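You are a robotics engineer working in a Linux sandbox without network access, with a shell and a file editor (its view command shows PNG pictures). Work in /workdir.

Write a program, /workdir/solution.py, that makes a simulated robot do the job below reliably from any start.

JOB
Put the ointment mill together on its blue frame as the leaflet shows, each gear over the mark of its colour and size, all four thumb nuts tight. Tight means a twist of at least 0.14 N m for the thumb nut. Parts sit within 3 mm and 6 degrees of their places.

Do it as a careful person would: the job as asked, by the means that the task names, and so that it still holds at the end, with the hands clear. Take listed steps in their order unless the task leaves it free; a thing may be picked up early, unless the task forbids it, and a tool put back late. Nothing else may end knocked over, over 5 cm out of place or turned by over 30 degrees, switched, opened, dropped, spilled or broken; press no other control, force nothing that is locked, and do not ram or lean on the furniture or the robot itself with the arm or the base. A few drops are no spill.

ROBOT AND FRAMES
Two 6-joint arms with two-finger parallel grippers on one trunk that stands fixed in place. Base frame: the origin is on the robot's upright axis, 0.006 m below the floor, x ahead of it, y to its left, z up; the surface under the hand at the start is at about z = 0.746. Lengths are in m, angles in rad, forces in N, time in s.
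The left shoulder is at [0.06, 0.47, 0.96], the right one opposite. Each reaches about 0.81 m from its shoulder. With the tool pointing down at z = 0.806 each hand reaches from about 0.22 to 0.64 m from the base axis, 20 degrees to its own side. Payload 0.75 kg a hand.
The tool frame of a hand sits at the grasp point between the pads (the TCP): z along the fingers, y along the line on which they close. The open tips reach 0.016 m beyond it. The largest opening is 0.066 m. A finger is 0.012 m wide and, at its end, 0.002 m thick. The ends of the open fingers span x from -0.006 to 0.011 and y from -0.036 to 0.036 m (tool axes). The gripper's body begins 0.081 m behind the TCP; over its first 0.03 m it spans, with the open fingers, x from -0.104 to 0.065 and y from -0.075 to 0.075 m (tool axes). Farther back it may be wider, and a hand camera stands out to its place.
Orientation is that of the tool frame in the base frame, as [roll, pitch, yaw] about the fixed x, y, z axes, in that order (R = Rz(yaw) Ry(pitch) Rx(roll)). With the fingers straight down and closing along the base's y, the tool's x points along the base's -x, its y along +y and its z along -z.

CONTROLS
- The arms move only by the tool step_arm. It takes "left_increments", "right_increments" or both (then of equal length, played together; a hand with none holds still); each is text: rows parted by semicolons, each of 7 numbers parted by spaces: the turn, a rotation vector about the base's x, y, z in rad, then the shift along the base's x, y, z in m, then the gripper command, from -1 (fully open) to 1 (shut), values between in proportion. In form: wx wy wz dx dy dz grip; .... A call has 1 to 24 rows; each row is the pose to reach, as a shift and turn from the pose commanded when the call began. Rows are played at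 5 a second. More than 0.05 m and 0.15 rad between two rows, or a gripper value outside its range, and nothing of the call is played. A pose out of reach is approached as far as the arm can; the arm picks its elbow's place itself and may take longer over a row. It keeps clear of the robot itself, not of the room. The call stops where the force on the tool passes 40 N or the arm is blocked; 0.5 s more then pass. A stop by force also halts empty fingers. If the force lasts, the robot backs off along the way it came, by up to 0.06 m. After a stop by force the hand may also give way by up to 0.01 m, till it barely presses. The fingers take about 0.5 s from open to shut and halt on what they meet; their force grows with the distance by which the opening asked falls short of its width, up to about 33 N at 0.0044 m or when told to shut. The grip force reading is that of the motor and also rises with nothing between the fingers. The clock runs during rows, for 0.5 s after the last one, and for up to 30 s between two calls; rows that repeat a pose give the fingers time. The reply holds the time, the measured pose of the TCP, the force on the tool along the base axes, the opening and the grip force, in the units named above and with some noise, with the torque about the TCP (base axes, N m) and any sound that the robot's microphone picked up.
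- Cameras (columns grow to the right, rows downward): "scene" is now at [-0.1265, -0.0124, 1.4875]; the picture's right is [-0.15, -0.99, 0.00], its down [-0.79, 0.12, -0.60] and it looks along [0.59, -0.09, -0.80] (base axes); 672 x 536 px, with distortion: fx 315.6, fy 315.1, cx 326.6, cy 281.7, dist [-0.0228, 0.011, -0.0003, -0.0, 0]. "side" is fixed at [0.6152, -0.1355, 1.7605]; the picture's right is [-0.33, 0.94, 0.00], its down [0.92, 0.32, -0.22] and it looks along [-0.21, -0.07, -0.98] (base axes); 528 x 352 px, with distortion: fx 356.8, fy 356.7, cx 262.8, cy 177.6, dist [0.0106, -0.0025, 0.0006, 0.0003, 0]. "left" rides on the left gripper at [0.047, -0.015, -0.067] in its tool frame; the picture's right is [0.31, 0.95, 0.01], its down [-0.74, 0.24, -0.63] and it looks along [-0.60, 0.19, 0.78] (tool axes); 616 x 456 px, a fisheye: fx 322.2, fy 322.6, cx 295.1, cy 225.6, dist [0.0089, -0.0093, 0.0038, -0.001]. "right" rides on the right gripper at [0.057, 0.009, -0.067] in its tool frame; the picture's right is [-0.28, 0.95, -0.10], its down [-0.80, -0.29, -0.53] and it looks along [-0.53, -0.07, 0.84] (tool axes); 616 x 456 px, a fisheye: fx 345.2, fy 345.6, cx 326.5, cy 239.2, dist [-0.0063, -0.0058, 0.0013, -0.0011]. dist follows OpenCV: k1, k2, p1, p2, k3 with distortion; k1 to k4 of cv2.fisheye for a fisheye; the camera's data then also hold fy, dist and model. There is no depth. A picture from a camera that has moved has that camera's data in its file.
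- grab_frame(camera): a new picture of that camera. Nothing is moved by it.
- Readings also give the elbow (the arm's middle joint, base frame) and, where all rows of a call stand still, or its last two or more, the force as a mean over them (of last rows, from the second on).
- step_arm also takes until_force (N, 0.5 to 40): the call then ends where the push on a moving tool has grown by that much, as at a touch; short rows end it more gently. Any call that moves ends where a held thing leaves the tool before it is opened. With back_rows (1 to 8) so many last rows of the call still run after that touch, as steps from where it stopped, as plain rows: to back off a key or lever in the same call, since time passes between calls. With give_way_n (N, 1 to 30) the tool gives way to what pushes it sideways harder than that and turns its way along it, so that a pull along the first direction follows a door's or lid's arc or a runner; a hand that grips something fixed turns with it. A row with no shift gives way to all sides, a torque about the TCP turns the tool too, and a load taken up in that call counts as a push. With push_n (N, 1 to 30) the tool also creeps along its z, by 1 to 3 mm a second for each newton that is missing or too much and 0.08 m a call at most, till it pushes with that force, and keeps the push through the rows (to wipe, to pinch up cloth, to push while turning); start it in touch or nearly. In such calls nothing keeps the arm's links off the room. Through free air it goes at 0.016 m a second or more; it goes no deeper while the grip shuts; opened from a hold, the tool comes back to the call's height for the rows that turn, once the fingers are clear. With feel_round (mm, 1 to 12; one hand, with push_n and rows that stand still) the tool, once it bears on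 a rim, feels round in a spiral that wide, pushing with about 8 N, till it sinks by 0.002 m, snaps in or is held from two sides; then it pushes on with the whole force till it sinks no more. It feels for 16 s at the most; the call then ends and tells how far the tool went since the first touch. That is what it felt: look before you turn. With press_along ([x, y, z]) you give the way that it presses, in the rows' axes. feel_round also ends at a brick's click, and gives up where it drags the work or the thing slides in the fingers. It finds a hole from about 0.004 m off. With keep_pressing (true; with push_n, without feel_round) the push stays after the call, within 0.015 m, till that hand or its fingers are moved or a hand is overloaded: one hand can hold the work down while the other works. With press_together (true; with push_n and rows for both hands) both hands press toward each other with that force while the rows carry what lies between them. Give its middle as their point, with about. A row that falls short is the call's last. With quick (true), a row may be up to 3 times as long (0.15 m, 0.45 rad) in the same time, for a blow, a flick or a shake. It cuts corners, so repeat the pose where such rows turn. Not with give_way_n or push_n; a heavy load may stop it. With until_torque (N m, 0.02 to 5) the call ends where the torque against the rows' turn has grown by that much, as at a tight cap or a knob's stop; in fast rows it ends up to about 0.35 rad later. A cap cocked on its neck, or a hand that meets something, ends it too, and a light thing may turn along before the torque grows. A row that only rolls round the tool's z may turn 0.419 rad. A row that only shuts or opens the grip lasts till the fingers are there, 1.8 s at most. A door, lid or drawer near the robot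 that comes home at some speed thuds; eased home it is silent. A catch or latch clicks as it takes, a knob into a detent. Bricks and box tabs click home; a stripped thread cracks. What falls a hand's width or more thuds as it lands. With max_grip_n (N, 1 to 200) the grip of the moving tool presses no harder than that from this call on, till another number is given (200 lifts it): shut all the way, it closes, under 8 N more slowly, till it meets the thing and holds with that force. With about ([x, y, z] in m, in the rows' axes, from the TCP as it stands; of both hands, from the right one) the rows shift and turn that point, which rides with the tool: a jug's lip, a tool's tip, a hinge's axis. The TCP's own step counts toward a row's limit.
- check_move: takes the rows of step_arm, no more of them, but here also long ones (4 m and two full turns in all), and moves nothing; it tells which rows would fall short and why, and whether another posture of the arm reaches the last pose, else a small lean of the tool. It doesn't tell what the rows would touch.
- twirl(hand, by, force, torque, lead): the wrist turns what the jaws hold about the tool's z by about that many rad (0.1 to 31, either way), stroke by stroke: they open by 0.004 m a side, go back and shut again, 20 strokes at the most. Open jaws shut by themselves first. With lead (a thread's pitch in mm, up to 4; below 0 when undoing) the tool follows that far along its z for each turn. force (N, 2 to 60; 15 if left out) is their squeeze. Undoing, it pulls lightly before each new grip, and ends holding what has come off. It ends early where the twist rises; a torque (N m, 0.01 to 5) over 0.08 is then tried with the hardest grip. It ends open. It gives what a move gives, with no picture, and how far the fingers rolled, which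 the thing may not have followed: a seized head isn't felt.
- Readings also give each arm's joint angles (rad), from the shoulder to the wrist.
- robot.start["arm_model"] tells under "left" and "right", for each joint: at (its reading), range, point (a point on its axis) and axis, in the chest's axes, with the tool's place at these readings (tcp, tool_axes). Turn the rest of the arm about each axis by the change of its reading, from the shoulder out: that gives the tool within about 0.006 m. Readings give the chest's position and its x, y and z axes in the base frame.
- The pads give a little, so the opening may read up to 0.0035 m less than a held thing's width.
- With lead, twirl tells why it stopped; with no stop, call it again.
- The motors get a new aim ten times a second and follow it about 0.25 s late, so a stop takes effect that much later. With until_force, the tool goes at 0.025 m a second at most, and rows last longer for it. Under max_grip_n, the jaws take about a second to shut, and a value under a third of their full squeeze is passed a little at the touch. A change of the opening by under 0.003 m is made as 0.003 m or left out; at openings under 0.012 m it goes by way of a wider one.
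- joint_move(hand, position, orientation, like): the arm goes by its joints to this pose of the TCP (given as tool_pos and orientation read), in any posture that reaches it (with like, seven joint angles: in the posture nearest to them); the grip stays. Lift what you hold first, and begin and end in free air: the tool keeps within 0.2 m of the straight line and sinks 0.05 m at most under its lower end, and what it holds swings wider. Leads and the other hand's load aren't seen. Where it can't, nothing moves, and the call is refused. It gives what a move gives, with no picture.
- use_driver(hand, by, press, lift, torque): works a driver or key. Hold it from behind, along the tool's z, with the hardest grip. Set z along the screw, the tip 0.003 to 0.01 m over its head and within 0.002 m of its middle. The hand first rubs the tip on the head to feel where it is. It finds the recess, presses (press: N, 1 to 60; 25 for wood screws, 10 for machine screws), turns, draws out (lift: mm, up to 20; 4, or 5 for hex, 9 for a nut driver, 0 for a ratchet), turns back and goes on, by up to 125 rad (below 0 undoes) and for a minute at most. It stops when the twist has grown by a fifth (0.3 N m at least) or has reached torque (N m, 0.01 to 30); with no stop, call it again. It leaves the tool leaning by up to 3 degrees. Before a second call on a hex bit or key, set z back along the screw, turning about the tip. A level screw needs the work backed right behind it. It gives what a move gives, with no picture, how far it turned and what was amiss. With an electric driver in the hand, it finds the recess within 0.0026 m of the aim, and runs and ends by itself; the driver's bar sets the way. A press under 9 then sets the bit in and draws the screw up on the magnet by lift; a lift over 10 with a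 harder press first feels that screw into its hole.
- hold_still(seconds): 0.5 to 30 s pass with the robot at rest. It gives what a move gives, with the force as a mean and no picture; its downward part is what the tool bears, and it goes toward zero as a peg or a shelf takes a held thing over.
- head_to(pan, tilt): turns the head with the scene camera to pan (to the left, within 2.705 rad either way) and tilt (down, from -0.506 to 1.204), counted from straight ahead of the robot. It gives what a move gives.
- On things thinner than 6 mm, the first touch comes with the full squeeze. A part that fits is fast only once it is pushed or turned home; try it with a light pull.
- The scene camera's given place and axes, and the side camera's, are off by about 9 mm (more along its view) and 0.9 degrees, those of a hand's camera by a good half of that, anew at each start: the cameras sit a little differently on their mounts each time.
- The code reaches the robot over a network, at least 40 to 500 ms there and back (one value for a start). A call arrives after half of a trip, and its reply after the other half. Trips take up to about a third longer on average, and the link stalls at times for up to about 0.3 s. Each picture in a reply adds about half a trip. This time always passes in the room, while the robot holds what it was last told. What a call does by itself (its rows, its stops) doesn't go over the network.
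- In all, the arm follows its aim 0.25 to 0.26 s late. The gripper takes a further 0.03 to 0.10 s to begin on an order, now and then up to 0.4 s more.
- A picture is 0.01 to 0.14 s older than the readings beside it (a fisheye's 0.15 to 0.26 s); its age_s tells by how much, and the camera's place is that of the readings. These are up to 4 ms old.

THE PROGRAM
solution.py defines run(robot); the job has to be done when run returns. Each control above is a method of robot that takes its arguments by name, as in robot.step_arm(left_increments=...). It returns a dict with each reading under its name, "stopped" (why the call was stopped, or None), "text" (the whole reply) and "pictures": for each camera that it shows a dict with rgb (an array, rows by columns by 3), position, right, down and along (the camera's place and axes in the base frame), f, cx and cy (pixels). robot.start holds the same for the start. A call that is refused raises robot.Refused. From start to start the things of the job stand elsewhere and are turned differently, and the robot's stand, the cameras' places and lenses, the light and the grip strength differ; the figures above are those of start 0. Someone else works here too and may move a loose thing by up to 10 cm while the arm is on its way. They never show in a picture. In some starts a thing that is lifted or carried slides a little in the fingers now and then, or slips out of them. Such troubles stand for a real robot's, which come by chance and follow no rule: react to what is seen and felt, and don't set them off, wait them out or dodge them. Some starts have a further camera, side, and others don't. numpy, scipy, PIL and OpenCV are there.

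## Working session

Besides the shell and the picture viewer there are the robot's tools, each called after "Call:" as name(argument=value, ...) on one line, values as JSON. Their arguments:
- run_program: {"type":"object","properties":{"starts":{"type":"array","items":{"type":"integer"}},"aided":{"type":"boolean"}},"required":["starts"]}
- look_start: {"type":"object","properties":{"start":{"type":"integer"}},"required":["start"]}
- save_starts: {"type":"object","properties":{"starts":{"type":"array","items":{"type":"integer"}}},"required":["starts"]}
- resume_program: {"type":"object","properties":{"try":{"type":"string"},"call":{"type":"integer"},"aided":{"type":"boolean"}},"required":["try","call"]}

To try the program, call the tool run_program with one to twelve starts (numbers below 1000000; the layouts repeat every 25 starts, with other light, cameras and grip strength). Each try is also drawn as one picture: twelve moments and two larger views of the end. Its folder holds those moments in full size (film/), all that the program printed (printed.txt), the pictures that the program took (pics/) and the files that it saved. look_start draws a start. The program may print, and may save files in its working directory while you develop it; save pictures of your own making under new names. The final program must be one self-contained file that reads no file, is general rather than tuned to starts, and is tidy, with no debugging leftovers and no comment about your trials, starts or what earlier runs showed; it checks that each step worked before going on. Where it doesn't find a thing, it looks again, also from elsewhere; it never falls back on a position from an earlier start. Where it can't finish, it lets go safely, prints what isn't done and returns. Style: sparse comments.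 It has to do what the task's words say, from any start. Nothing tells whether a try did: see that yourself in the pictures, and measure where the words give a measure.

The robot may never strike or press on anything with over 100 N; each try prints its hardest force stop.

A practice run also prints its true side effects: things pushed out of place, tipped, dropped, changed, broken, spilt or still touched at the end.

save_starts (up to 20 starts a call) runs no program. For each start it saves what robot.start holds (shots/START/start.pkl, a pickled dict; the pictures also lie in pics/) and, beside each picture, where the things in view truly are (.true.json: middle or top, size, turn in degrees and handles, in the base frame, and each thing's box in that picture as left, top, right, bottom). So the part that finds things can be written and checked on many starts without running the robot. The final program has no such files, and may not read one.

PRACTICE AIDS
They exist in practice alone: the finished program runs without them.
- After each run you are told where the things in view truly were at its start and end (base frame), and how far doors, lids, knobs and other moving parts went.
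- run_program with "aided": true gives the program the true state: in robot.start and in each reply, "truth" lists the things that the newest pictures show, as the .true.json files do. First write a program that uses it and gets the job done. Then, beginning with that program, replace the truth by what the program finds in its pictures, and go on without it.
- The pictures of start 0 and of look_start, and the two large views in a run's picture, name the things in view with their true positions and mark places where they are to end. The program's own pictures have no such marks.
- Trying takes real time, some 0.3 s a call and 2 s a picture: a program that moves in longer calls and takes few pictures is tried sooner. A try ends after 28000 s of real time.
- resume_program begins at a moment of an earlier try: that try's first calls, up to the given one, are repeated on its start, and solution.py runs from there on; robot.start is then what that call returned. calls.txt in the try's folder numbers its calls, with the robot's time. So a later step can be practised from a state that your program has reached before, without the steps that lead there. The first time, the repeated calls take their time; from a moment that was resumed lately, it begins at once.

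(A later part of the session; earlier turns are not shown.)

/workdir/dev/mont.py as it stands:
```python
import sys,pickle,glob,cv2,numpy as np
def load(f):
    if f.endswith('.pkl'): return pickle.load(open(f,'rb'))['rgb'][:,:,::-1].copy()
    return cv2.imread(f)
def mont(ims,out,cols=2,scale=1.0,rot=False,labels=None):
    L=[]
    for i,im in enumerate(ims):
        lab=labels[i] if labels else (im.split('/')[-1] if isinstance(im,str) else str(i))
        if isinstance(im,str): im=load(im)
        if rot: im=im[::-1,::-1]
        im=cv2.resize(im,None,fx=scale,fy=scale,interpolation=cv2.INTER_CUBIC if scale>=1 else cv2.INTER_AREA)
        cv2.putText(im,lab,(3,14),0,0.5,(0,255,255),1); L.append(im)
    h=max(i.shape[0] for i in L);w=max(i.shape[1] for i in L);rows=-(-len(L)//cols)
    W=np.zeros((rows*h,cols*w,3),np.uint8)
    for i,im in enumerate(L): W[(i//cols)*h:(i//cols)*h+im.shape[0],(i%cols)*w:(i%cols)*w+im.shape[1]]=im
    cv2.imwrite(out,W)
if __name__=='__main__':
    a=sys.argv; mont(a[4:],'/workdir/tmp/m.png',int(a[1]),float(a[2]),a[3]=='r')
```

```bash
cd /workdir; grep -v "=travel" runs/010_start5/log.txt | cut -c1-190 | sed -n '1,8p;18,62p'; awk '$1>=88 && $1<=125' runs/010_start5/moves.txt | cut -c1-150
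```

```text
   0     0 survey
  57   100  calibrate . .
  57   100   =track frame 0.78 ['0.79/1043', 'p0.94'] moved [ 29.5 -11.3  -0.1   1.7  -0.4  -3.4] vs truth [ 0.8 -5.7 -5.7] yaw -86/-86 tilt 0/0
  57   100   =track frame 0.77 ['0.77/936', 'p0.97'] moved [-3.4  3.6  3.3  0.3  0.4  0.1] vs truth [-0.5 -2.7 -3.9] yaw -86/-86 tilt 0/0
  57   100   =track frame 0.81 ['0.81/946', 'p1.00'] moved [-0.2 -0.1  1.1 -0.1 -0.  -0. ] vs truth [-0.8 -2.2 -3.4] yaw -86/-86 tilt 0/0
  57   100   =track frame 0.78 ['0.79/915', 'p1.00'] moved [ 0.6 -0.3 -0.   0.  -0.  -0. ] vs truth [-0.5 -2.3 -3.5] yaw -86/-86 tilt 0/0
  57   100   =track frame 0.74 ['0.75/847', 'p0.97'] moved [-0.2  0.5  0.5  0.1  0.   0.1] vs truth [-0.7 -2.4 -2.6] yaw -86/-86 tilt 0/0
  57   100   =track frame 0.74 ['0.74/904', 'p0.97'] moved [-0.3  0.   0.4  0.  -0.  -0. ] vs truth [-0.7 -2.3 -2.6] yaw -86/-86 tilt 0/0
  57   100   =track frame 0.71 ['0.71/513', 'p0.94'] moved [ 0.   0.4  0.4  0.1  0.  -0. ] vs truth [ 6.3  1.4 -1.7] yaw -85/-86 tilt 0/0
  57   100  =find guard vs truth [ 6.3  1.9 -1.6] yaw -85/-85 tilt 0/0 vs truth [ 7.   1.4 -1.6] yaw 89/89 tilt 0/0
  57   100  slow find 9.40
  57   100  =find drive roller vs truth [ 1.1  1.5 -2.2] yaw -92/-93 tilt 0/0
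  57   100  =find feed roller vs truth [ 4.3  2.  -1.2] yaw -92/-93 tilt 1/0
  57   100  slow find 9.88
  57   100  =find outlet roller vs truth [ 3.4 -0.  -1.5] yaw -92/-93 tilt 1/0
  57   100  slow find 6.35
  57   100  =find chute vs truth [ 5.9  1.2 -0.7] yaw 16/16 tilt 0/0
  57   100  slow find 7.98
  57   100  =find thumb nut vs truth [ 5.3  0.5 -1. ] yaw 0/-160 tilt 0/0 vs truth [ 5.4  0.8 -1. ] yaw -0/-137 tilt 0/0 vs truth [ 5.1  1.4 -1. ] yaw -0/168 tilt 0/0 vs truth [ 4.3  0.3 -1.
  57   100  =find hopper vs truth [ 5.8  9.2 -1.1] yaw 110/-70 tilt 0/0
  57   100  slow find 7.58
  57   100  =find pot vs truth [ 5.   0.9 -0.7] yaw 0/-73 tilt 0/0
  57   100  =find clamp bar vs truth [ 5.9  2.1 -0.9] yaw -91/-91 tilt 0/0 vs truth [ 6.2  2.1 -0.8] yaw -94/-94 tilt 0/0
  57   100  slow find 10.74
  57   100  search_table
  58   131 CHECKPOINT survey
  58   131 bring_frame
  58   131  =frame_track (.,(pot))
  58   131  put_aside pot .
  58   131    =best_carry pot <left c0.0 lean0 drop0>
  58   131   =ferry pot <left c0.0 lean0 drop0>
  58   131   pick pot <left c0.0 lean0 drop0>
  58   131    reach_for pot <left c0.0 lean0 drop0>
  61   137      =track pot 0.89 ['0.94/114', 'p1.00'] moved [ 0.4 -0.4  0.5 -0.  -0.   0. ] vs truth [ 5.1  0.8 -0.6] yaw 0/-73 tilt 0/0
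  64   141     =settle True 3 [ 0.3 -0.5 -1.2 -0.3  0.1 -0. ] lead [ 1.2 -1.7 -3.4]
  66   142      =track pot 0.85 ['0.90/116', 'p1.00'] moved [-0.   0.   0.2 -0.  -0.   0. ] vs truth [ 5.1  0.8 -0.6] yaw 0/-73 tilt 0/0
  70   146     =settle True 4 [ 0.3  0.2  0.1  0.2 -0.1 -0.1] lead [ 1.9 -0.7 -4.5]
  72   148     =settle False 2 [ 1.3  0.9  0.2 -0.2 -0.   0. ] lead [ 0.1 -1.3 -5.8]
  76   151     =settle False 4 [-2.1  2.1 -2.1  0.7  0.5 -0. ] lead [ 4.7 -4.   3.4]
  77   152    =set_grip left 0.00 44.50
  80   155     =track pot 0.75 ['0.79/120', 'p1.00'] moved [ 0.2 -0.1 -0.1 -0.2 -0.2  0. ] vs truth [ 5.4  0.8 -1.4] yaw -0/-73 tilt 1/1
  80   155   set_down pot <left c0.0 lean0 drop0>
  82   160    =settle True 1 [-0.9 -0.3  0.9 -0.5  0.3 -0.2] lead [-0.3 -1.5 -7.2]
  86   163    =sink 4 [-0.3 -0.6  0.4 -0.4 -0.   0.4] lead [  0.6  -1.3 -14.7] F [-6.1  9.8 26.8]
  86   163    release pot <left c0.0 lean0 drop0> . [259.7 155.8 748.5]@0
  87   165     =set_grip left 61.22 61.40
  90   168     =track pot 0.86 ['0.90/117', 'p1.00'] moved [-0.3  0.3  0.7 -0.1 -0.1  0. ] vs truth [ 5.2  0.5 -0.6] yaw 0/-73 tilt 0/0
  90   168  =best_carry frame <right c0.1 lean0 drop0>
  90   168  slide frame frame <right c0.1 lean0 drop0> . 0.0170
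  91   171   reach_for frame <right c0.1 lean0 drop0>
  94   176     =track frame 0.74 ['0.75/547', 'p0.93'] moved [ 0.3  0.4 -0.5  0.1 -0.   0. ] vs truth [ 6.4  1.2 -1.6] yaw -85/-86 tilt 0/0
 100   182    =settle False 6 [ 0.8  1.2  2.3  0.4 -0.4 -0. ] lead [ 0.6  1.7 -1. ]
 102   184     =track frame 0.70 ['0.71/486', 'p0.88'] moved [-0.1  0.1 -0.2  0.1 -0.   0. ] vs truth [ 6.3  1.2 -1.7] yaw -85/-86 tilt 0/0
88 step_arm l [252.5 164.5 817.4] F[-0.2  0.1 -7.2] o61.4 d[   1.    -1.2    1.5    0.3    0.3   59.  -855.1]
89 hold_still 
91 step_arm l [ 325.4  448.9 1073.9] F[ 0.6 -0.2 -6.5] o61.4 d[ -22.7  -17.5  889.1   68.6  293.6  252.7 -855.1]
92 step_arm r [ 495.3 -100.9  874.6] F[15.5 13.5  1. ] o57.0 d[ -21.9   51.    65.9  167.8  349.7 -189.3 -740.5]
93 hold_still 
95 step_arm r [497.8 -99.  857.1] F[5.7 5.4 2.5] o37.1 d[   6.1  -10.1   -2.2    2.2    0.9  -26.2 -134.4]
96 step_arm r [ 498.6 -100.5  849.4] F[3.7 2.9 3.8] o37.1 d[  -4.7    2.5   -0.7    0.3   -0.8   -9.5 -134.4]
97 step_arm r [ 497.8 -102.5  844.3] F[-17.1 -14.3  -0.7] o37.1 d[  -6.3    5.3   -1.2   -0.3    0.4   -1.8 -134.4]
98 step_arm r [ 499.2 -101.1  850.5] F[-16.9 -13.9  -1.3] o37.1 d[   2.5   -1.9    4.9    0.3    2.     6.9 -134.4]
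99 step_arm r [498.1 -99.7 850.3] F[-2.7 -3.2  2.7] o37.1 d[  -0.5    0.1    2.    -0.8    0.9   -2.9 -134.4]
100 step_arm r [499.  -98.8 849.4] F[2.4 1.8 4.8] o37.1 d[   0.2    1.5   -0.2    0.1   -0.3   -2.6 -134.4]
101 hold_still 
103 step_arm r [498.  -99.4 841.7] F[-5.7 -4.8  1.7] o37.1 d[  -3.5    4.5    0.2   -0.7   -0.9   -7.  -134.4]
104 step_arm r [ 497.4 -100.   827.2] F[3.  4.4 3.2] o37.1 d[   3.1   -0.7   -0.6    0.2   -0.5  -13.3 -134.4]
105 step_arm r [497.8 -99.4 823. ] F[3.7 3.  3.6] o37.1 d[   3.2   -3.5    0.7    0.7    0.    -6.7 -134.4]
106 step_arm r [497.7 -99.9 820. ] F[-3.5 -2.   3.8] o37.1 d[  -2.    -0.3   -0.4    0.3   -0.5   -2.6 -134.4]
107 step_arm r [498.1 -99.7 819.7] F[-10.6  -7.4   2.7] o15.4 d[   0.    0.    0.    0.    0.    0. 1000.]
108 step_arm r [ 495.  -101.7  819.4] F[-17.9 -14.3  -2.1] o15.4 d[  -2.5   -1.   -12.1  -27.3    0.6   17.6 1000. ]
109 step_arm r [ 491.5 -103.4  819.3] F[-16.6 -14.3  -2.3] o15.4 d[  -3.6   -1.6  -20.2  -34.7    1.9   16.9 1000. ]
110 step_arm r [ 488.5 -105.1  818.9] F[-15.4 -12.7  -1.6] o15.7 d[  -3.8   -1.8  -24.1  -34.6    2.1   16.8 1000. ]
111 step_arm r [ 481.4 -108.6  818.8] F[-15.7 -12.2  -1.4] o15.7 d[  -4.2   -2.   -29.1  -34.6    2.2   16.9 1000. ]
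112 step_arm r [ 473.8 -111.9  818.5] F[-14.1 -11.4  -2.6] o15.7 d[  -4.3   -2.2  -30.3  -34.5    2.9   16.8 1000. ]
113 step_arm r [ 466.1 -115.7  818.5] F[-12.7 -10.9  -0.9] o15.7 d[  -4.5   -2.4  -32.4  -34.5    3.3   17.  1000. ]
114 step_arm r [ 453.3 -121.4  819. ] F[-11.2 -10.7  -1.4] o15.4 d[  -4.5   -2.6  -31.4  -34.4    3.8   16.8 1000. ]
115 step_arm r [ 436.9 -127.9  819.7] F[ 24.8  17.4 -17.1] o15.4 d[  -4.1   -2.5  -23.2  -34.3    4.6   16.2 1000. ]
116 step_arm r [ 411.1 -131.8  819.4] F[ 23.7  14.6 -16.5] o15.7 d[  -3.5   -2.6   -2.9  -33.8    6.4   -0.1 1000. ]
117 step_arm r [ 384.5 -127.9  820. ] F[ 23.7  10.9 -10.3] o14.4 d[  -0.9   -0.7   50.8  -31.1    7.5   -0.1 1000. ]
118 step_arm r [338.3 -98.3 829.3] F[-1.6 -0.8  0.4] o0.0 d[  -2.3   -2.3    3.8  -25.6    5.5   -0.  1000. ]
119 step_arm r [305.1 -99.3 828.3] F[ 6.5 10.9 -4.7] o0.0 d[  -5.2   -5.7  -60.8  -34.4   -0.2    5.8 1000. ]
120 step_arm r [283.8 -97.9 830.3] F[ 6.2 12.1 -4. ] o0.0 d[  -2.    -2.5   -5.3  -21.6    0.7   -0.  1000. ]
121 step_arm r [283.5 -98.7 830.3] F[-4.2 -5.7 -0.9] o0.0 d[ -11.5    8.6    0.5    1.5   -0.1   -4.8 1000. ]
122 step_arm r [283.5 -98.8 830.3] F[ 0.  -1.7  0.7] o37.1 d[   0.     0.     0.     0.     0.     0.  -134.4]
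123 step_arm r [283.1 -99.1 874.7] F[-0.1  0.  -6.5] o37.1 d[   1.1    1.9    1.9   -0.5    0.8   54.  -134.4]
124 step_arm r [ 272.7 -107.3  988.2] F[ 5.8 10.4  0.8] o65.9 d[   79.6   -62.6   795.3   -13.9   -14.8   106.5 -1000. ]
125 hold_still 
```

```bash
cd /workdir && awk '$1>=59 && $1<=88' runs/010_start5/moves.txt | grep -v hold_still| cut -c1-150; grep '!!' runs/010_start5/log.txt | head -2 | cut -c1-500; for s in 12 21 22; do grep -A40 ' slide ' runs/010_start$s/log.txt | grep -m1 set_grip; done; cat tmp/a.txt
```

```text
59 step_arm l [345.4  73.7 845.3] F[-7.2  8.4  2.1] o65.9 d[   19.4     9.1  -916.4    19.8  -380.5  -230.3 -1000. ]
62 step_arm l [352.3  69.1 809.9] F[-3.7  5.   3.2] o62.1 d[  -0.8  -17.3   -2.5    4.8   -4.5  -37.5 -885.4]
63 step_arm l [351.6  66.9 809. ] F[ 1.9 -2.3  4. ] o62.1 d[   1.2   -2.4    0.1   -1.7    0.1   -2.2 -885.4]
64 step_arm l [350.4  68.7 806. ] F[ 2.5 -3.5  3. ] o62.1 d[   5.1    0.6    0.1   -1.2    1.9   -1.3 -885.4]
67 step_arm l [350.3  68.5 804.5] F[ 1.3 -0.4  3.3] o62.1 d[   3.1   -1.     0.1   -0.3    0.4   -3.1 -885.4]
68 step_arm l [349.3  68.8 802.2] F[ 0.6 -1.   4.3] o62.1 d[  -1.     5.6   -0.5   -0.2    0.6   -1.7 -885.4]
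69 step_arm l [349.3  68.8 802.2] F[ 1.  -1.7  3.3] o62.1 d[  -2.1    1.2    0.9    0.6    0.3   -0.  -885.4]
70 step_arm l [350.4  69.4 802.4] F[ 0.9 -1.   3.9] o62.1 d[  -2.1    1.2    0.9    0.6    0.3   -0.  -885.4]
71 step_arm l [350.8  68.8 790.4] F[ 0.9 -2.5  4.9] o62.1 d[  -2.2    1.4    0.5   -0.3   -0.2  -13.5 -885.4]
72 step_arm l [351.3  70.1 788.5] F[ 1.3 -2.2  3.7] o62.1 d[   4.9   -2.1   -0.2   -0.6    0.3   -1.6 -885.4]
73 step_arm l [349.2  69.5 779.7] F[ 0.4 -0.3  3.5] o62.1 d[   2.1    0.4   -0.3   -1.    -0.7   -7.7 -885.4]
74 step_arm l [349.2  69.4 779.6] F[-1.9  1.4  4.2] o62.1 d[  -0.1   -1.3   -0.3    0.6   -0.3    0.  -885.4]
75 step_arm l [348.8  69.6 777.8] F[-3.5  4.   2.9] o62.1 d[  -0.1   -1.3   -0.3    0.6   -0.2    0.  -885.4]
76 step_arm l [347.9  71.3 778.3] F[-6.8  7.1 -0.5] o62.1 d[  -1.7   -2.6   -0.1    1.    -0.3    6.5 -885.4]
77 step_arm l [348.2  71.5 778.3] F[ 1.3 -2.2  1.6] o44.5 d[   0.    0.    0.    0.    0.    0. 1000.]
78 step_arm l [345.6  75.2 811.5] F[ 0.1 -0.3 -6.3] o44.5 d[   0.4   -0.4    1.1    0.1    0.1   43.9 1000. ]
81 step_arm l [258.  160.9 818.6] F[ 1.6 -2.1  4.1] o44.5 d[   7.5   31.8   -2.9  -96.1   91.5  -13.7 1000. ]
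82 step_arm l [255.6 158.8 784.7] F[ 1.3 -1.7  4.5] o44.5 d[   5.5   -3.6    1.5   -1.2   -1.6  -34.3 1000. ]
83 step_arm l [256.  159.5 780.5] F[ 0.7 -0.9  4.2] o44.5 d[   3.2   -2.1    1.3    0.5    0.1   -3.5 1000. ]
84 step_arm l [255.7 159.1 778.2] F[-2.1  2.5  9. ] o44.5 d[   0.7   -1.4   -2.6    0.2   -0.4   -3.5 1000. ]
85 step_arm l [255.9 158.7 778. ] F[-5.1  6.2 18.8] o44.5 d[   1.3   -0.9   -3.9    0.4   -0.1   -3.5 1000. ]
86 step_arm l [256.1 158.4 778.2] F[-6.1  9.8 26.8] o44.5 d[   1.7   -0.1   -4.6    0.3    0.1   -3.5 1000. ]
87 step_arm l [254.9 160.1 768.8] F[0.2 2.3 3.7] o61.4 d[   0.     0.     0.     0.     0.     0.  -855.1]
88 step_arm l [252.5 164.5 817.4] F[-0.2  0.1 -7.2] o61.4 d[   1.    -1.2    1.5    0.3    0.3   59.  -855.1]
 108   191   !! step_arm stopped in row 5 (right hand): the force on the tool passed its limit at 40 N (the readings are from after the stop); the commanded pose is now the measured one 
 109   192   !! step_arm stopped in row 5 (right hand): the force on the tool passed its limit at 40 N (the readings are from after the stop); the commanded pose is now the measured one 
 139   242   =set_grip right 0.00 16.10
 147   237   =set_grip right 0.00 16.00
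  72   138   =set_grip right 0.00 15.50
1 [6, 6] [310. -70. 737.]@-90 ['pot', 'thumb nut'] ['no drive roller is in reach'] sim 473 cpu 25
2 [6, 6] [310. -30. 733.]@-90 ['chute'] ['no drive roller is in reach'] sim 447 cpu 39
3 [6, 6] [310. -30. 735.]@-90 ['pot'] ['no drive roller is in reach'] sim 443 cpu 25
4 [6, 6] [310. -30. 737.]@-90 ['chute', 'pot'] [] sim 515 cpu 30
5 [6, 6] [310. -30. 749.]@-90 ['pot'] [] sim 483 cpu 63
6 [6, 6] [310. -70. 740.]@-90 ['chute', 'pot'] ['no drive roller is in reach'] sim 458 cpu 80
7 [6, 6] [310. -50. 748.]@-90 ['pot'] [] sim 470 cpu 49
8 [6, 6] [310. -30. 744.]@-90 [] [] sim 464 cpu 28
9 [6, 6] [310. -70. 740.]@-90 ['pot', 'thumb nut', 'thumb nut', 'thumb nut'] [] sim 535 cpu 35
10 [6, 6] [310. -90. 748.]@-90 ['pot', 'thumb nut', 'thumb nut'] [] sim 516 cpu 30
11 [6, 6] [310. -30. 730.]@-90 ['pot'] ['no drive roller is in reach'] sim 449 cpu 26
12 [6, 6] [310. -90. 749.]@-90 ['pot'] [] sim 473 cpu 27
13 [6, 6] [310. -70. 743.]@-90 [] ['no drive roller is in reach'] sim 418 cpu 24
```

```bash
cd /workdir && for s in 12 21 22; do n=$(grep -A40 ' slide ' runs/010_start$s/log.txt | grep -m1 set_grip | awk '{print $1}'); awk -v n=$n '$1>=n && $1<=n+10' runs/010_start$s/moves.txt | cut -c1-130; echo; done; grep -h -e '=settle' -e '=sink' runs/010_start{12,21}/log.txt | cut -c12-120
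```

```text
139 step_arm r [ 434.5 -204.9  823.6] F[-9.8 -7.2  0.7] o16.1 d[   0.    0.    0.    0.    0.    0. 1000.]
140 step_arm r [ 422.1 -207.7  824.5] F[-3.8 -2.5 -1.3] o16.1 d[  -1.3   -0.4    5.4  -26.5    3.7   17.2 1000. ]
141 step_arm r [ 406.  -212.   825.5] F[ 23.   10.5 -20.9] o16.2 d[  -1.1   -0.3   31.6  -33.7    8.2   15.9 1000. ]
142 step_arm r [ 379.2 -211.   826.9] F[ 25.6   8.2 -19.6] o16.8 d[  -0.7   -0.2   55.7  -32.7   11.1   -0.1 1000. ]
143 step_arm r [ 360.5 -197.   828.8] F[ 13.9  -4.5 -14.1] o18.6 d[   0.1    0.1   79.9  -23.    21.2    0.  1000. ]
144 step_arm r [ 345.  -182.6  830.7] F[  1.2 -15.3 -10.7] o18.2 d[  -0.2   -0.3   44.3  -14.6   18.1    0.1 1000. ]
145 step_arm r [ 324.6 -162.9  834.7] F[3.3 4.1 1.1] o0.0 d[  -0.5   -0.6   24.6  -11.9   17.4    0.1 1000. ]
146 step_arm r [ 321.7 -160.8  836.7] F[-10.2 -25.3   2.3] o0.0 d[  -1.5   -1.7    7.1  -17.4   29.8    6.2 1000. ]
147 step_arm r [ 315.4 -139.4  838.2] F[ -9.6 -34.1   9.1] o0.0 d[   1.2    1.   111.3  -16.9   28.2    0.1 1000. ]
148 step_arm r [273.9 -91.3 842.7] F[-7.3 -7.2  2.4] o0.0 d[   0.2    0.1   49.3  -12.9   17.1    0.1 1000. ]
149 step_arm r [286.7 -96.6 842. ] F[-4.1 -7.8  2.3] o0.0 d[  -2.4   -3.  -137.4    9.4   -5.3    0.  1000. ]

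147 step_arm r [455.3 -90.3 808.8] F[-10.9 -10.5   0. ] o16.0 d[   0.    0.    0.    0.    0.    0. 1000.]
148 step_arm r [448.2 -95.4 809.1] F[-12.4 -12.9  -0.5] o16.0 d[   0.5    0.    17.1  -28.5   -0.3   11.5 1000. ]
149 step_arm r [444.  -97.9 809.2] F[-10.   -9.7   0.1] o16.0 d[   0.4   -0.    30.1  -34.8    3.2   16.6 1000. ]
150 step_arm r [ 435.4 -103.2  810. ] F[-12.8 -12.5   0.3] o16.0 d[   0.1    0.2   49.1  -34.8    3.2   16.6 1000. ]
151 step_arm r [ 422.1 -110.7  811. ] F[ 25.7  19.1 -15.5] o16.0 d[  -0.1    0.4   62.2  -34.7    4.4   15.8 1000. ]
152 step_arm r [ 400.4 -116.4  811.4] F[ 27.9  15.2 -16.7] o16.3 d[  -0.     0.6   73.   -34.5    6.    -0.1 1000. ]
153 step_arm r [ 377.3 -115.1  811.2] F[ 23.3  10.7 -17.5] o17.1 d[  -0.3    0.7   73.2  -25.     3.1   -0.  1000. ]
154 step_arm r [ 354.3 -110.3  811.4] F[ 23.3  11.5 -17.1] o16.7 d[   0.8   -0.2   -4.4  -22.3    2.9   -0.  1000. ]
155 step_arm r [ 334.  -106.8  811. ] F[ 21.8  11.7 -19. ] o14.8 d[   1.4   -0.6  -34.   -23.4    4.1   -0.  1000. ]
156 step_arm r [279.4 -78.3 820.8] F[-1.5 -1.6 -0.5] o0.0 d[   0.8   -0.2   -0.7  -20.2    3.8   -0.  1000. ]
157 step_arm r [283.2 -89.9 820.5] F[ 6.3 12.1 -6.1] o0.0 d[   0.9   -0.4  -76.4    4.2  -13.3    4.9 1000. ]

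72 step_arm r [ 448.1 -140.6  814.4] F[2.2 1.  5.7] o15.5 d[   0.    0.    0.    0.    0.    0. 1000.]
73 step_arm r [ 433.1 -146.8  814.6] F[ 22.9  14.6 -15.4] o15.5 d[   0.1   -1.1    0.6  -26.6    1.5   16.6 1000. ]
74 step_arm r [ 409.8 -151.4  814.6] F[ 24.9  10.6 -16.1] o15.5 d[   0.5   -0.7   22.9  -33.8    8.    -0.1 1000. ]
75 step_arm r [ 384.8 -147.8  814.6] F[ 22.7   7.2 -16.8] o16.9 d[   0.     0.5   66.7  -32.5   11.7   -0.1 1000. ]
76 step_arm r [ 361.  -140.9  814.4] F[ 20.8   5.  -18.9] o18.4 d[   0.1    0.2   38.5  -24.7    4.1   -0.1 1000. ]
77 step_arm r [ 332.6 -136.1  814.7] F[ 21.3   9.  -19. ] o18.4 d[   0.6   -1.1    5.2  -27.     1.5   -0.1 1000. ]
78 step_arm r [ 297.5 -130.3  816.9] F[ 19.    8.7 -16.1] o13.7 d[   1.    -1.9  -10.7  -30.2    1.1   -0.1 1000. ]
79 step_arm r [ 261.7 -113.8  824.9] F[ 0.8  1.5 -0.1] o0.0 d[   0.8   -1.5  -31.5   -9.8   -1.8   -0.  1000. ]
80 step_arm r [ 285.1 -131.4  824.9] F[ 6.2 10.3 -4.4] o0.0 d[   0.3   -0.9  -91.6   26.   -18.3    6.3 1000. ]
81 step_arm r [ 285.2 -131.4  825. ] F[0.3 0.6 1.2] o0.0 d[ -13.1    4.6    7.3   -2.6    0.7   -6.3 1000. ]
82 step_arm r [ 285.2 -131.4  825. ] F[0.6 1.2 0.1] o37.1 d[   0.     0.     0.     0.     0.     0.  -134.7]

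    =settle False 6 [ 1.3 -1.6  3.6 -0.1 -0.1 -0.1] lead [ 2.  -4.1  2.1]
    =settle True 2 [-0.1 -0.7  1.6 -0.4 -0.1  0. ] lead [ 2.1 -3.4 -0.3]
    =settle False 2 [-0.7  0.1 -1.   0.1  0.1 -0.1] lead [ 3.5 -3.4 -3.8]
    =settle False 4 [-0.4  0.5 -1.8  0.1 -0.1 -0. ] lead [ 2.  -2.1 -3.1]
   =settle False 3 [-0.7  0.5 -1.5  0.2 -0.  -0.1] lead [ 2.4 -4.  -6.6]
   =sink 4 [ 0.9 -2.6  0.3 -0.6 -0.5 -0.1] lead [  1.4  -0.5 -16.4] F [-7.4  7.7 21.7]
    =settle True 4 [ 0.9  0.6 -1.8  0.  -0.1  0.3] lead [-0.2 -2.9 -3.7]
    =settle True 2 [-0.4 -0.2  0.  -0.1 -0.1  0. ] lead [ 0.1 -2.7 -4.7]
    =settle True 1 [-0.7 -0.3  1.8 -0.1 -0.1 -0.1] lead [ 0.7 -2.5 -6. ]
    =settle True 1 [-0.5 -0.2  1.2 -0.1 -0.1 -0.1] lead [ 1.  -2.4 -6.7]
   =settle True 1 [ 1.2  0.1  1.1 -0.   0.2  0.1] lead [-2.2 -1.3  7.1]
   =sink 4 [ 1.7 -1.7  0.4 -0.6 -0.4 -0.1] lead [-5.   0.8 -0.3] F [-2.7  1.8 23.2]
   =settle True 1 [-0.2 -1.1 -0.4 -0.3 -0.4  0.2] lead [ 1.   2.  -4.3]
   =settle False 6 [-0.2 -1.4  0.1 -0.5  0.6  0.1] lead [6.6 3.8 9.3]
   =settle False 2 [ 0.4  0.2  3.   0.6 -0.8  0.1] lead [ 1.   0.5 -4.6]
   =settle False 4 [ 0.4  0.2  2.  -0.2  0.  -0. ] lead [ 3.4  4.  -0.1]
    =settle False 6 [-0.1 -2.4  0.6 -0.5  0.5  0.2] lead [6.  7.8 9.8]
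    =settle True 5 [-0.6  0.3  0.7  0.2 -0.1  0.2] lead [ 0.2  1.5 -4.3]
    =settle False 2 [ 0.7  1.1  0.1  0.1 -0.2 -0.1] lead [-0.8  0.3 -5.6]
    =settle False 4 [-1.7 -2.9 -1.8 -1.   0.6 -0.2] lead [4.6 5.5 2.6]
   =settle True 2 [ 0.2 -0.5  0.   0.2 -0.2 -0.1] lead [ 1.1 -1.4 -7.1]
   =sink 3 [ 0.4 -0.4  0.3  0.5 -0.2 -0.2] lead [  0.9   0.3 -11.6] F [-1.4 -3.1 18.9]
    =settle False 6 [-1.8  1.6  2.4  0.6  0.3 -0.1] lead [ 7.2 -9.2  9.6]
    =settle False 6 [-0.2  1.4 -1.8  0.5  0.3 -0.1] lead [ 5.  -4.9  5.2]
    =settle False 2 [ 0.2  0.3  1.6 -0.3 -0.2 -0.1] lead [ 2.3 -1.7 -5.7]
    =settle False 4 [ 1.1 -0.7  1.  -0.1 -0.1 -0. ] lead [ 2.9 -5.8 -0.1]
   =settle True 1 [ 0.8  1.4 -1.   0.1  0.6  0.1] lead [-0.6 -1.7 -6. ]
   =sink 3 [ 0.9 -0.5  0.6 -0.1 -0.1 -0. ] lead [ -1.6  -1.9 -12.1] F [-2.3  5.4 19.6]
   =settle True 1 [-0.1 -0.   1.5  0.3 -0.4 -0.1] lead [ 1.   0.3 -4.9]
   =settle True 4 [-0.5 -0.3  1.6 -0.4  0.4  0.2] lead [4.8 2.9 7.6]
   =settle False 2 [ 0.1  0.4  2.4  0.5 -0.4 -0.2] lead [ 2.   0.1 -3.9]
   =settle False 4 [-1.9 -1.2 -3.1 -0.4  0.5 -0.1] lead [6.2 2.6 7. ]
```

```bash
cd /workdir && python3 dev/mont.py 3 0.66 n runs/010_start5/ov/{0061,0080,0102}*.jpg $(ls runs/010_start21/ov/*right.jpg | sed -n '10,11p') $(ls runs/010_start12/ov/*left.jpg | sed -n '15p'); grep -h -e '=find' runs/010_start{12,21,22}/log.txt | grep -v nut | cut -c13-150;  grep -h -e '=track' runs/010_start{12,21}/log.txt | grep -v frame | cut -c1-150
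```

```text
=find guard vs truth [-0.3  0.3 -0.5] yaw -82/-82 tilt 0/0 vs truth [ 4.7  2.3 -0.5] yaw 87/87 tilt 0/0
=find drive roller vs truth [ 1.8  1.8 -0.5] yaw -81/-81 tilt 1/0
=find feed roller vs truth [2.4 1.5 0.3] yaw -80/-81 tilt 0/0
=find outlet roller vs truth [1.5 0.8 0. ] yaw -81/-81 tilt 1/0
=find chute vs truth [ 5.9  0.7 -0.3] yaw -17/-18 tilt 0/0
=find hopper vs truth [ 5.1  1.3 -0.2] yaw 93/-87 tilt 0/0
=find pot vs truth [1.8 0.1 0. ] yaw 0/-87 tilt 0/0
=find clamp bar vs truth [ 4.   2.3 -0.3] yaw -88/-88 tilt 0/0 vs truth [ 4.7  2.7 -0.3] yaw -91/-91 tilt 0/0
=find guard vs truth [-5.3 -1.5 -0.3] yaw -85/-84 tilt 0/0 vs truth [-11.1  -1.8  -0.2] yaw 105/106 tilt 0/0
=find drive roller vs truth [-1.3  4.6 -0.9] yaw -96/-97 tilt 1/0
=find feed roller vs truth [-4.7  5.7 -0.3] yaw -96/-97 tilt 0/0
=find outlet roller vs truth [-1.4  4.   0.7] yaw -96/-97 tilt 1/0
=find chute vs truth [-0.9  3.2  0.3] yaw 21/21 tilt 0/0
=find hopper vs truth [-0.6  3.5 -0.5] yaw 92/-88 tilt 0/0
=find pot vs truth [-0.3  4.2 -0.1] yaw 0/-106 tilt 0/0
=find clamp bar vs truth [-7.5  1.2 -0.3] yaw -81/-81 tilt 0/0 vs truth [-1.6  3.7 -0.4] yaw -75/-75 tilt 0/0
=find guard vs truth [-8.1 -5.6  0.7] yaw -93/-92 tilt 0/0 vs truth [2.6 3.8 0.6] yaw 79/79 tilt 0/0
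=find drive roller vs truth [-1.3  2.3 -0.1] yaw -100/-101 tilt 1/0
=find feed roller vs truth [-0.1  1.4  0.1] yaw -100/-101 tilt 0/0
=find outlet roller vs truth [-0.9  1.4  0.9] yaw -101/-101 tilt 0/0
=find chute vs truth [1.9 0.5 0.5] yaw -17/-17 tilt 0/0
=find hopper vs truth [ 7.1 10.2  1. ] yaw 63/-118 tilt 0/0
=find pot vs truth [0.3 1.1 0.5] yaw -0/-90 tilt 0/0
=find clamp bar vs truth [6.1 4.9 0.3] yaw -82/-83 tilt 0/0 vs truth [1.9 3.2 0.3] yaw -91/-91 tilt 0/0
  59   138      =track thumb nut 0.70 ['0.77/62', 'p1.00'] moved [ 0.5 -0.   0.1 -0.  -0.   0. ] vs truth [3.6 0.2 0.4] yaw -0/157 tilt 0/0
  67   147      =track thumb nut 0.59 ['0.65/63', 'p1.00'] moved [-0.2  0.1  0.4 -0.  -0.   0. ] vs truth [3.5 0.3 0.5] yaw -0/157 tilt 0/0
  79   161     =track thumb nut 0.56 ['0.62/60', 'p0.87'] moved [-0.7  0.5  0.   0.2 -0.2 -0.1] vs truth [ 3.7  0.8 -0.4] yaw -0/157 tilt 2/2
  91   177     =track thumb nut 0.66 ['0.72/63', 'p1.00'] moved [ 0.2 -0.4  0.4 -0.  -0.   0. ] vs truth [3.  0.5 0.5] yaw -0/158 tilt 0/0
  94   182      =track pot 0.90 ['0.95/111', 'p1.00'] moved [ 1.3  0.6  0.3 -0.  -0.   0. ] vs truth [2.9 0.7 0.1] yaw 0/-87 tilt 0/0
 100   188      =track pot 0.89 ['0.93/113', 'p1.00'] moved [ 0.2  0.3 -0.1 -0.  -0.   0. ] vs truth [3.  0.9 0. ] yaw 0/-87 tilt 0/0
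 108   199     =track pot 0.79 ['0.83/116', 'p1.00'] moved [ 0.2 -0.1  0.  -0.5 -0.4 -0. ] vs truth [3.  0.6 0. ] yaw -0/-87 tilt 2/2
 119   215     =track pot 0.85 ['0.90/116', 'p1.00'] moved [-0.1  0.   0.6 -0.1 -0.1  0. ] vs truth [2.2 1.  0.1] yaw -0/-86 tilt 0/0
  60   136      =track chute 0.55 ['0.59/93', 'p1.00'] moved [-0.2 -0.2  0.2  0.  -0.   0. ] vs truth [-1.   3.   0.3] yaw 21/21 tilt 0/0
  68   143      =track chute 0.58 ['0.62/94', 'p1.00'] moved [ 0.5  0.2 -0.  -0.  -0.  -0.1] vs truth [-0.9  3.1  0.3] yaw 21/21 tilt 0/0
  83   158     =track chute 0.72 ['0.76/113', 'p1.00'] moved [ 0.5 -0.5 -0.5 -0.2  0.2  0.1] vs truth [-0.5  3.9 -0.2] yaw 21/21 tilt 2/2
  93   171     =track chute 0.58 ['0.62/80', 'p1.00'] moved [-0.4 -0.3  0.1  0.   0.  -0.3] vs truth [0.  3.2 0.3] yaw 21/21 tilt 0/0
  96   177      =track pot 0.87 ['0.92/113', 'p1.00'] moved [-1.6 -0.7  0.3 -0.  -0.   0. ] vs truth [-1.7  3.8 -0.1] yaw 0/-106 tilt 0/0
 104   184      =track pot 0.85 ['0.89/114', 'p1.00'] moved [ 0.  -0.2  0.4 -0.  -0.   0. ] vs truth [-1.8  3.8 -0. ] yaw 0/-106 tilt 0/0
 120   200     =track pot 0.73 ['0.76/116', 'p1.00'] moved [ 0.8 -0.5  0.3 -0.3 -0.3 -0.1] vs truth [-1.4  3.2 -0.2] yaw 0/-106 tilt 2/2
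 129   213     =track pot 0.83 ['0.88/114', 'p1.00'] moved [ 0.1  0.   0.7 -0.1 -0.1  0. ] vs truth [-2.3  3.3 -0.1] yaw -40/-146 tilt 0/0
```

View /workdir/tmp/m.png

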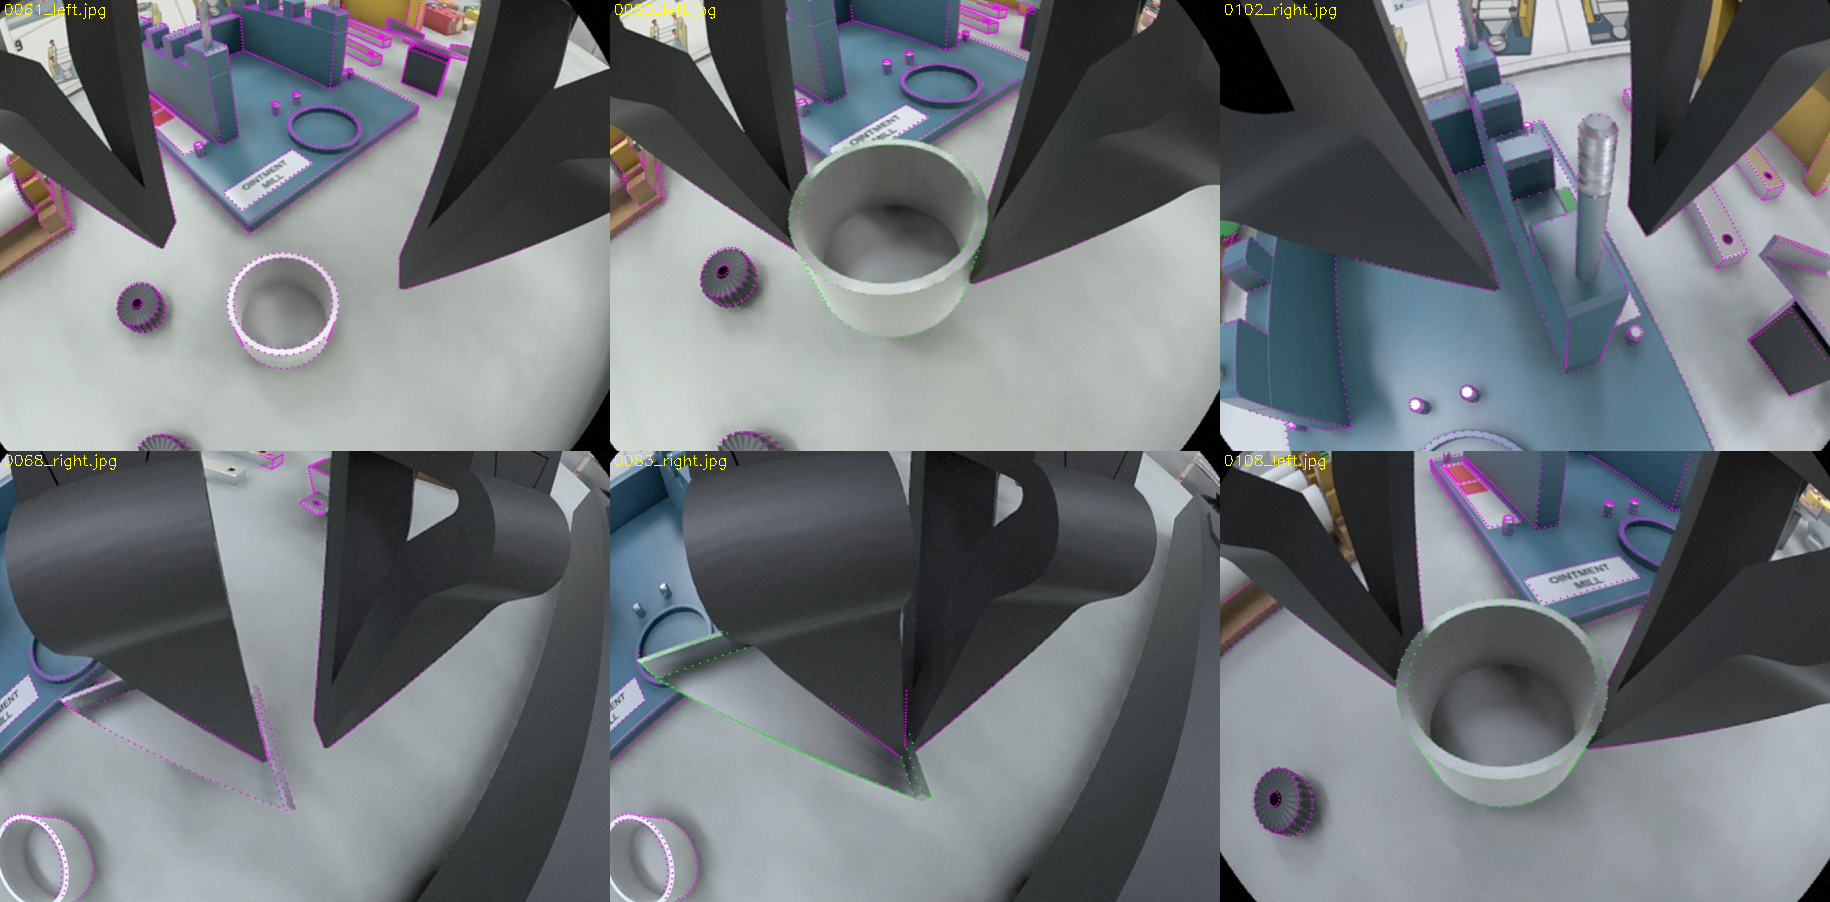

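```bash
cd /workdir && wc -l src/*.py dev/*.py
```

```text
   109 src/a_geom.py
   157 src/b_shape.py
   215 src/c_models.py
   150 src/d_belief.py
   162 src/e_view.py
   152 src/f_fit.py
   234 src/g_arm.py
   131 src/h_world.py
   222 src/i_plan.py
   139 src/j_work.py
   179 src/k_hand.py
    58 src/l_job.py
    48 dev/base0.py
    46 dev/cal.py
    19 dev/e1.py
    43 dev/e2.py
    41 dev/e3.py
    49 dev/e4.py
    36 dev/e5.py
     9 dev/ed.py
     4 dev/env.py
    47 dev/fake.py
    35 dev/feas.py
    10 dev/fing.py
    83 dev/fitm.py
    12 dev/kin0.py
    28 dev/lay.py
    82 dev/models_p.py
    18 dev/mont.py
    22 dev/off.py
    10 dev/plot.py
     6 dev/s1.py
    50 dev/tri.py
   138 dev/wrap.py
  2744 total
```

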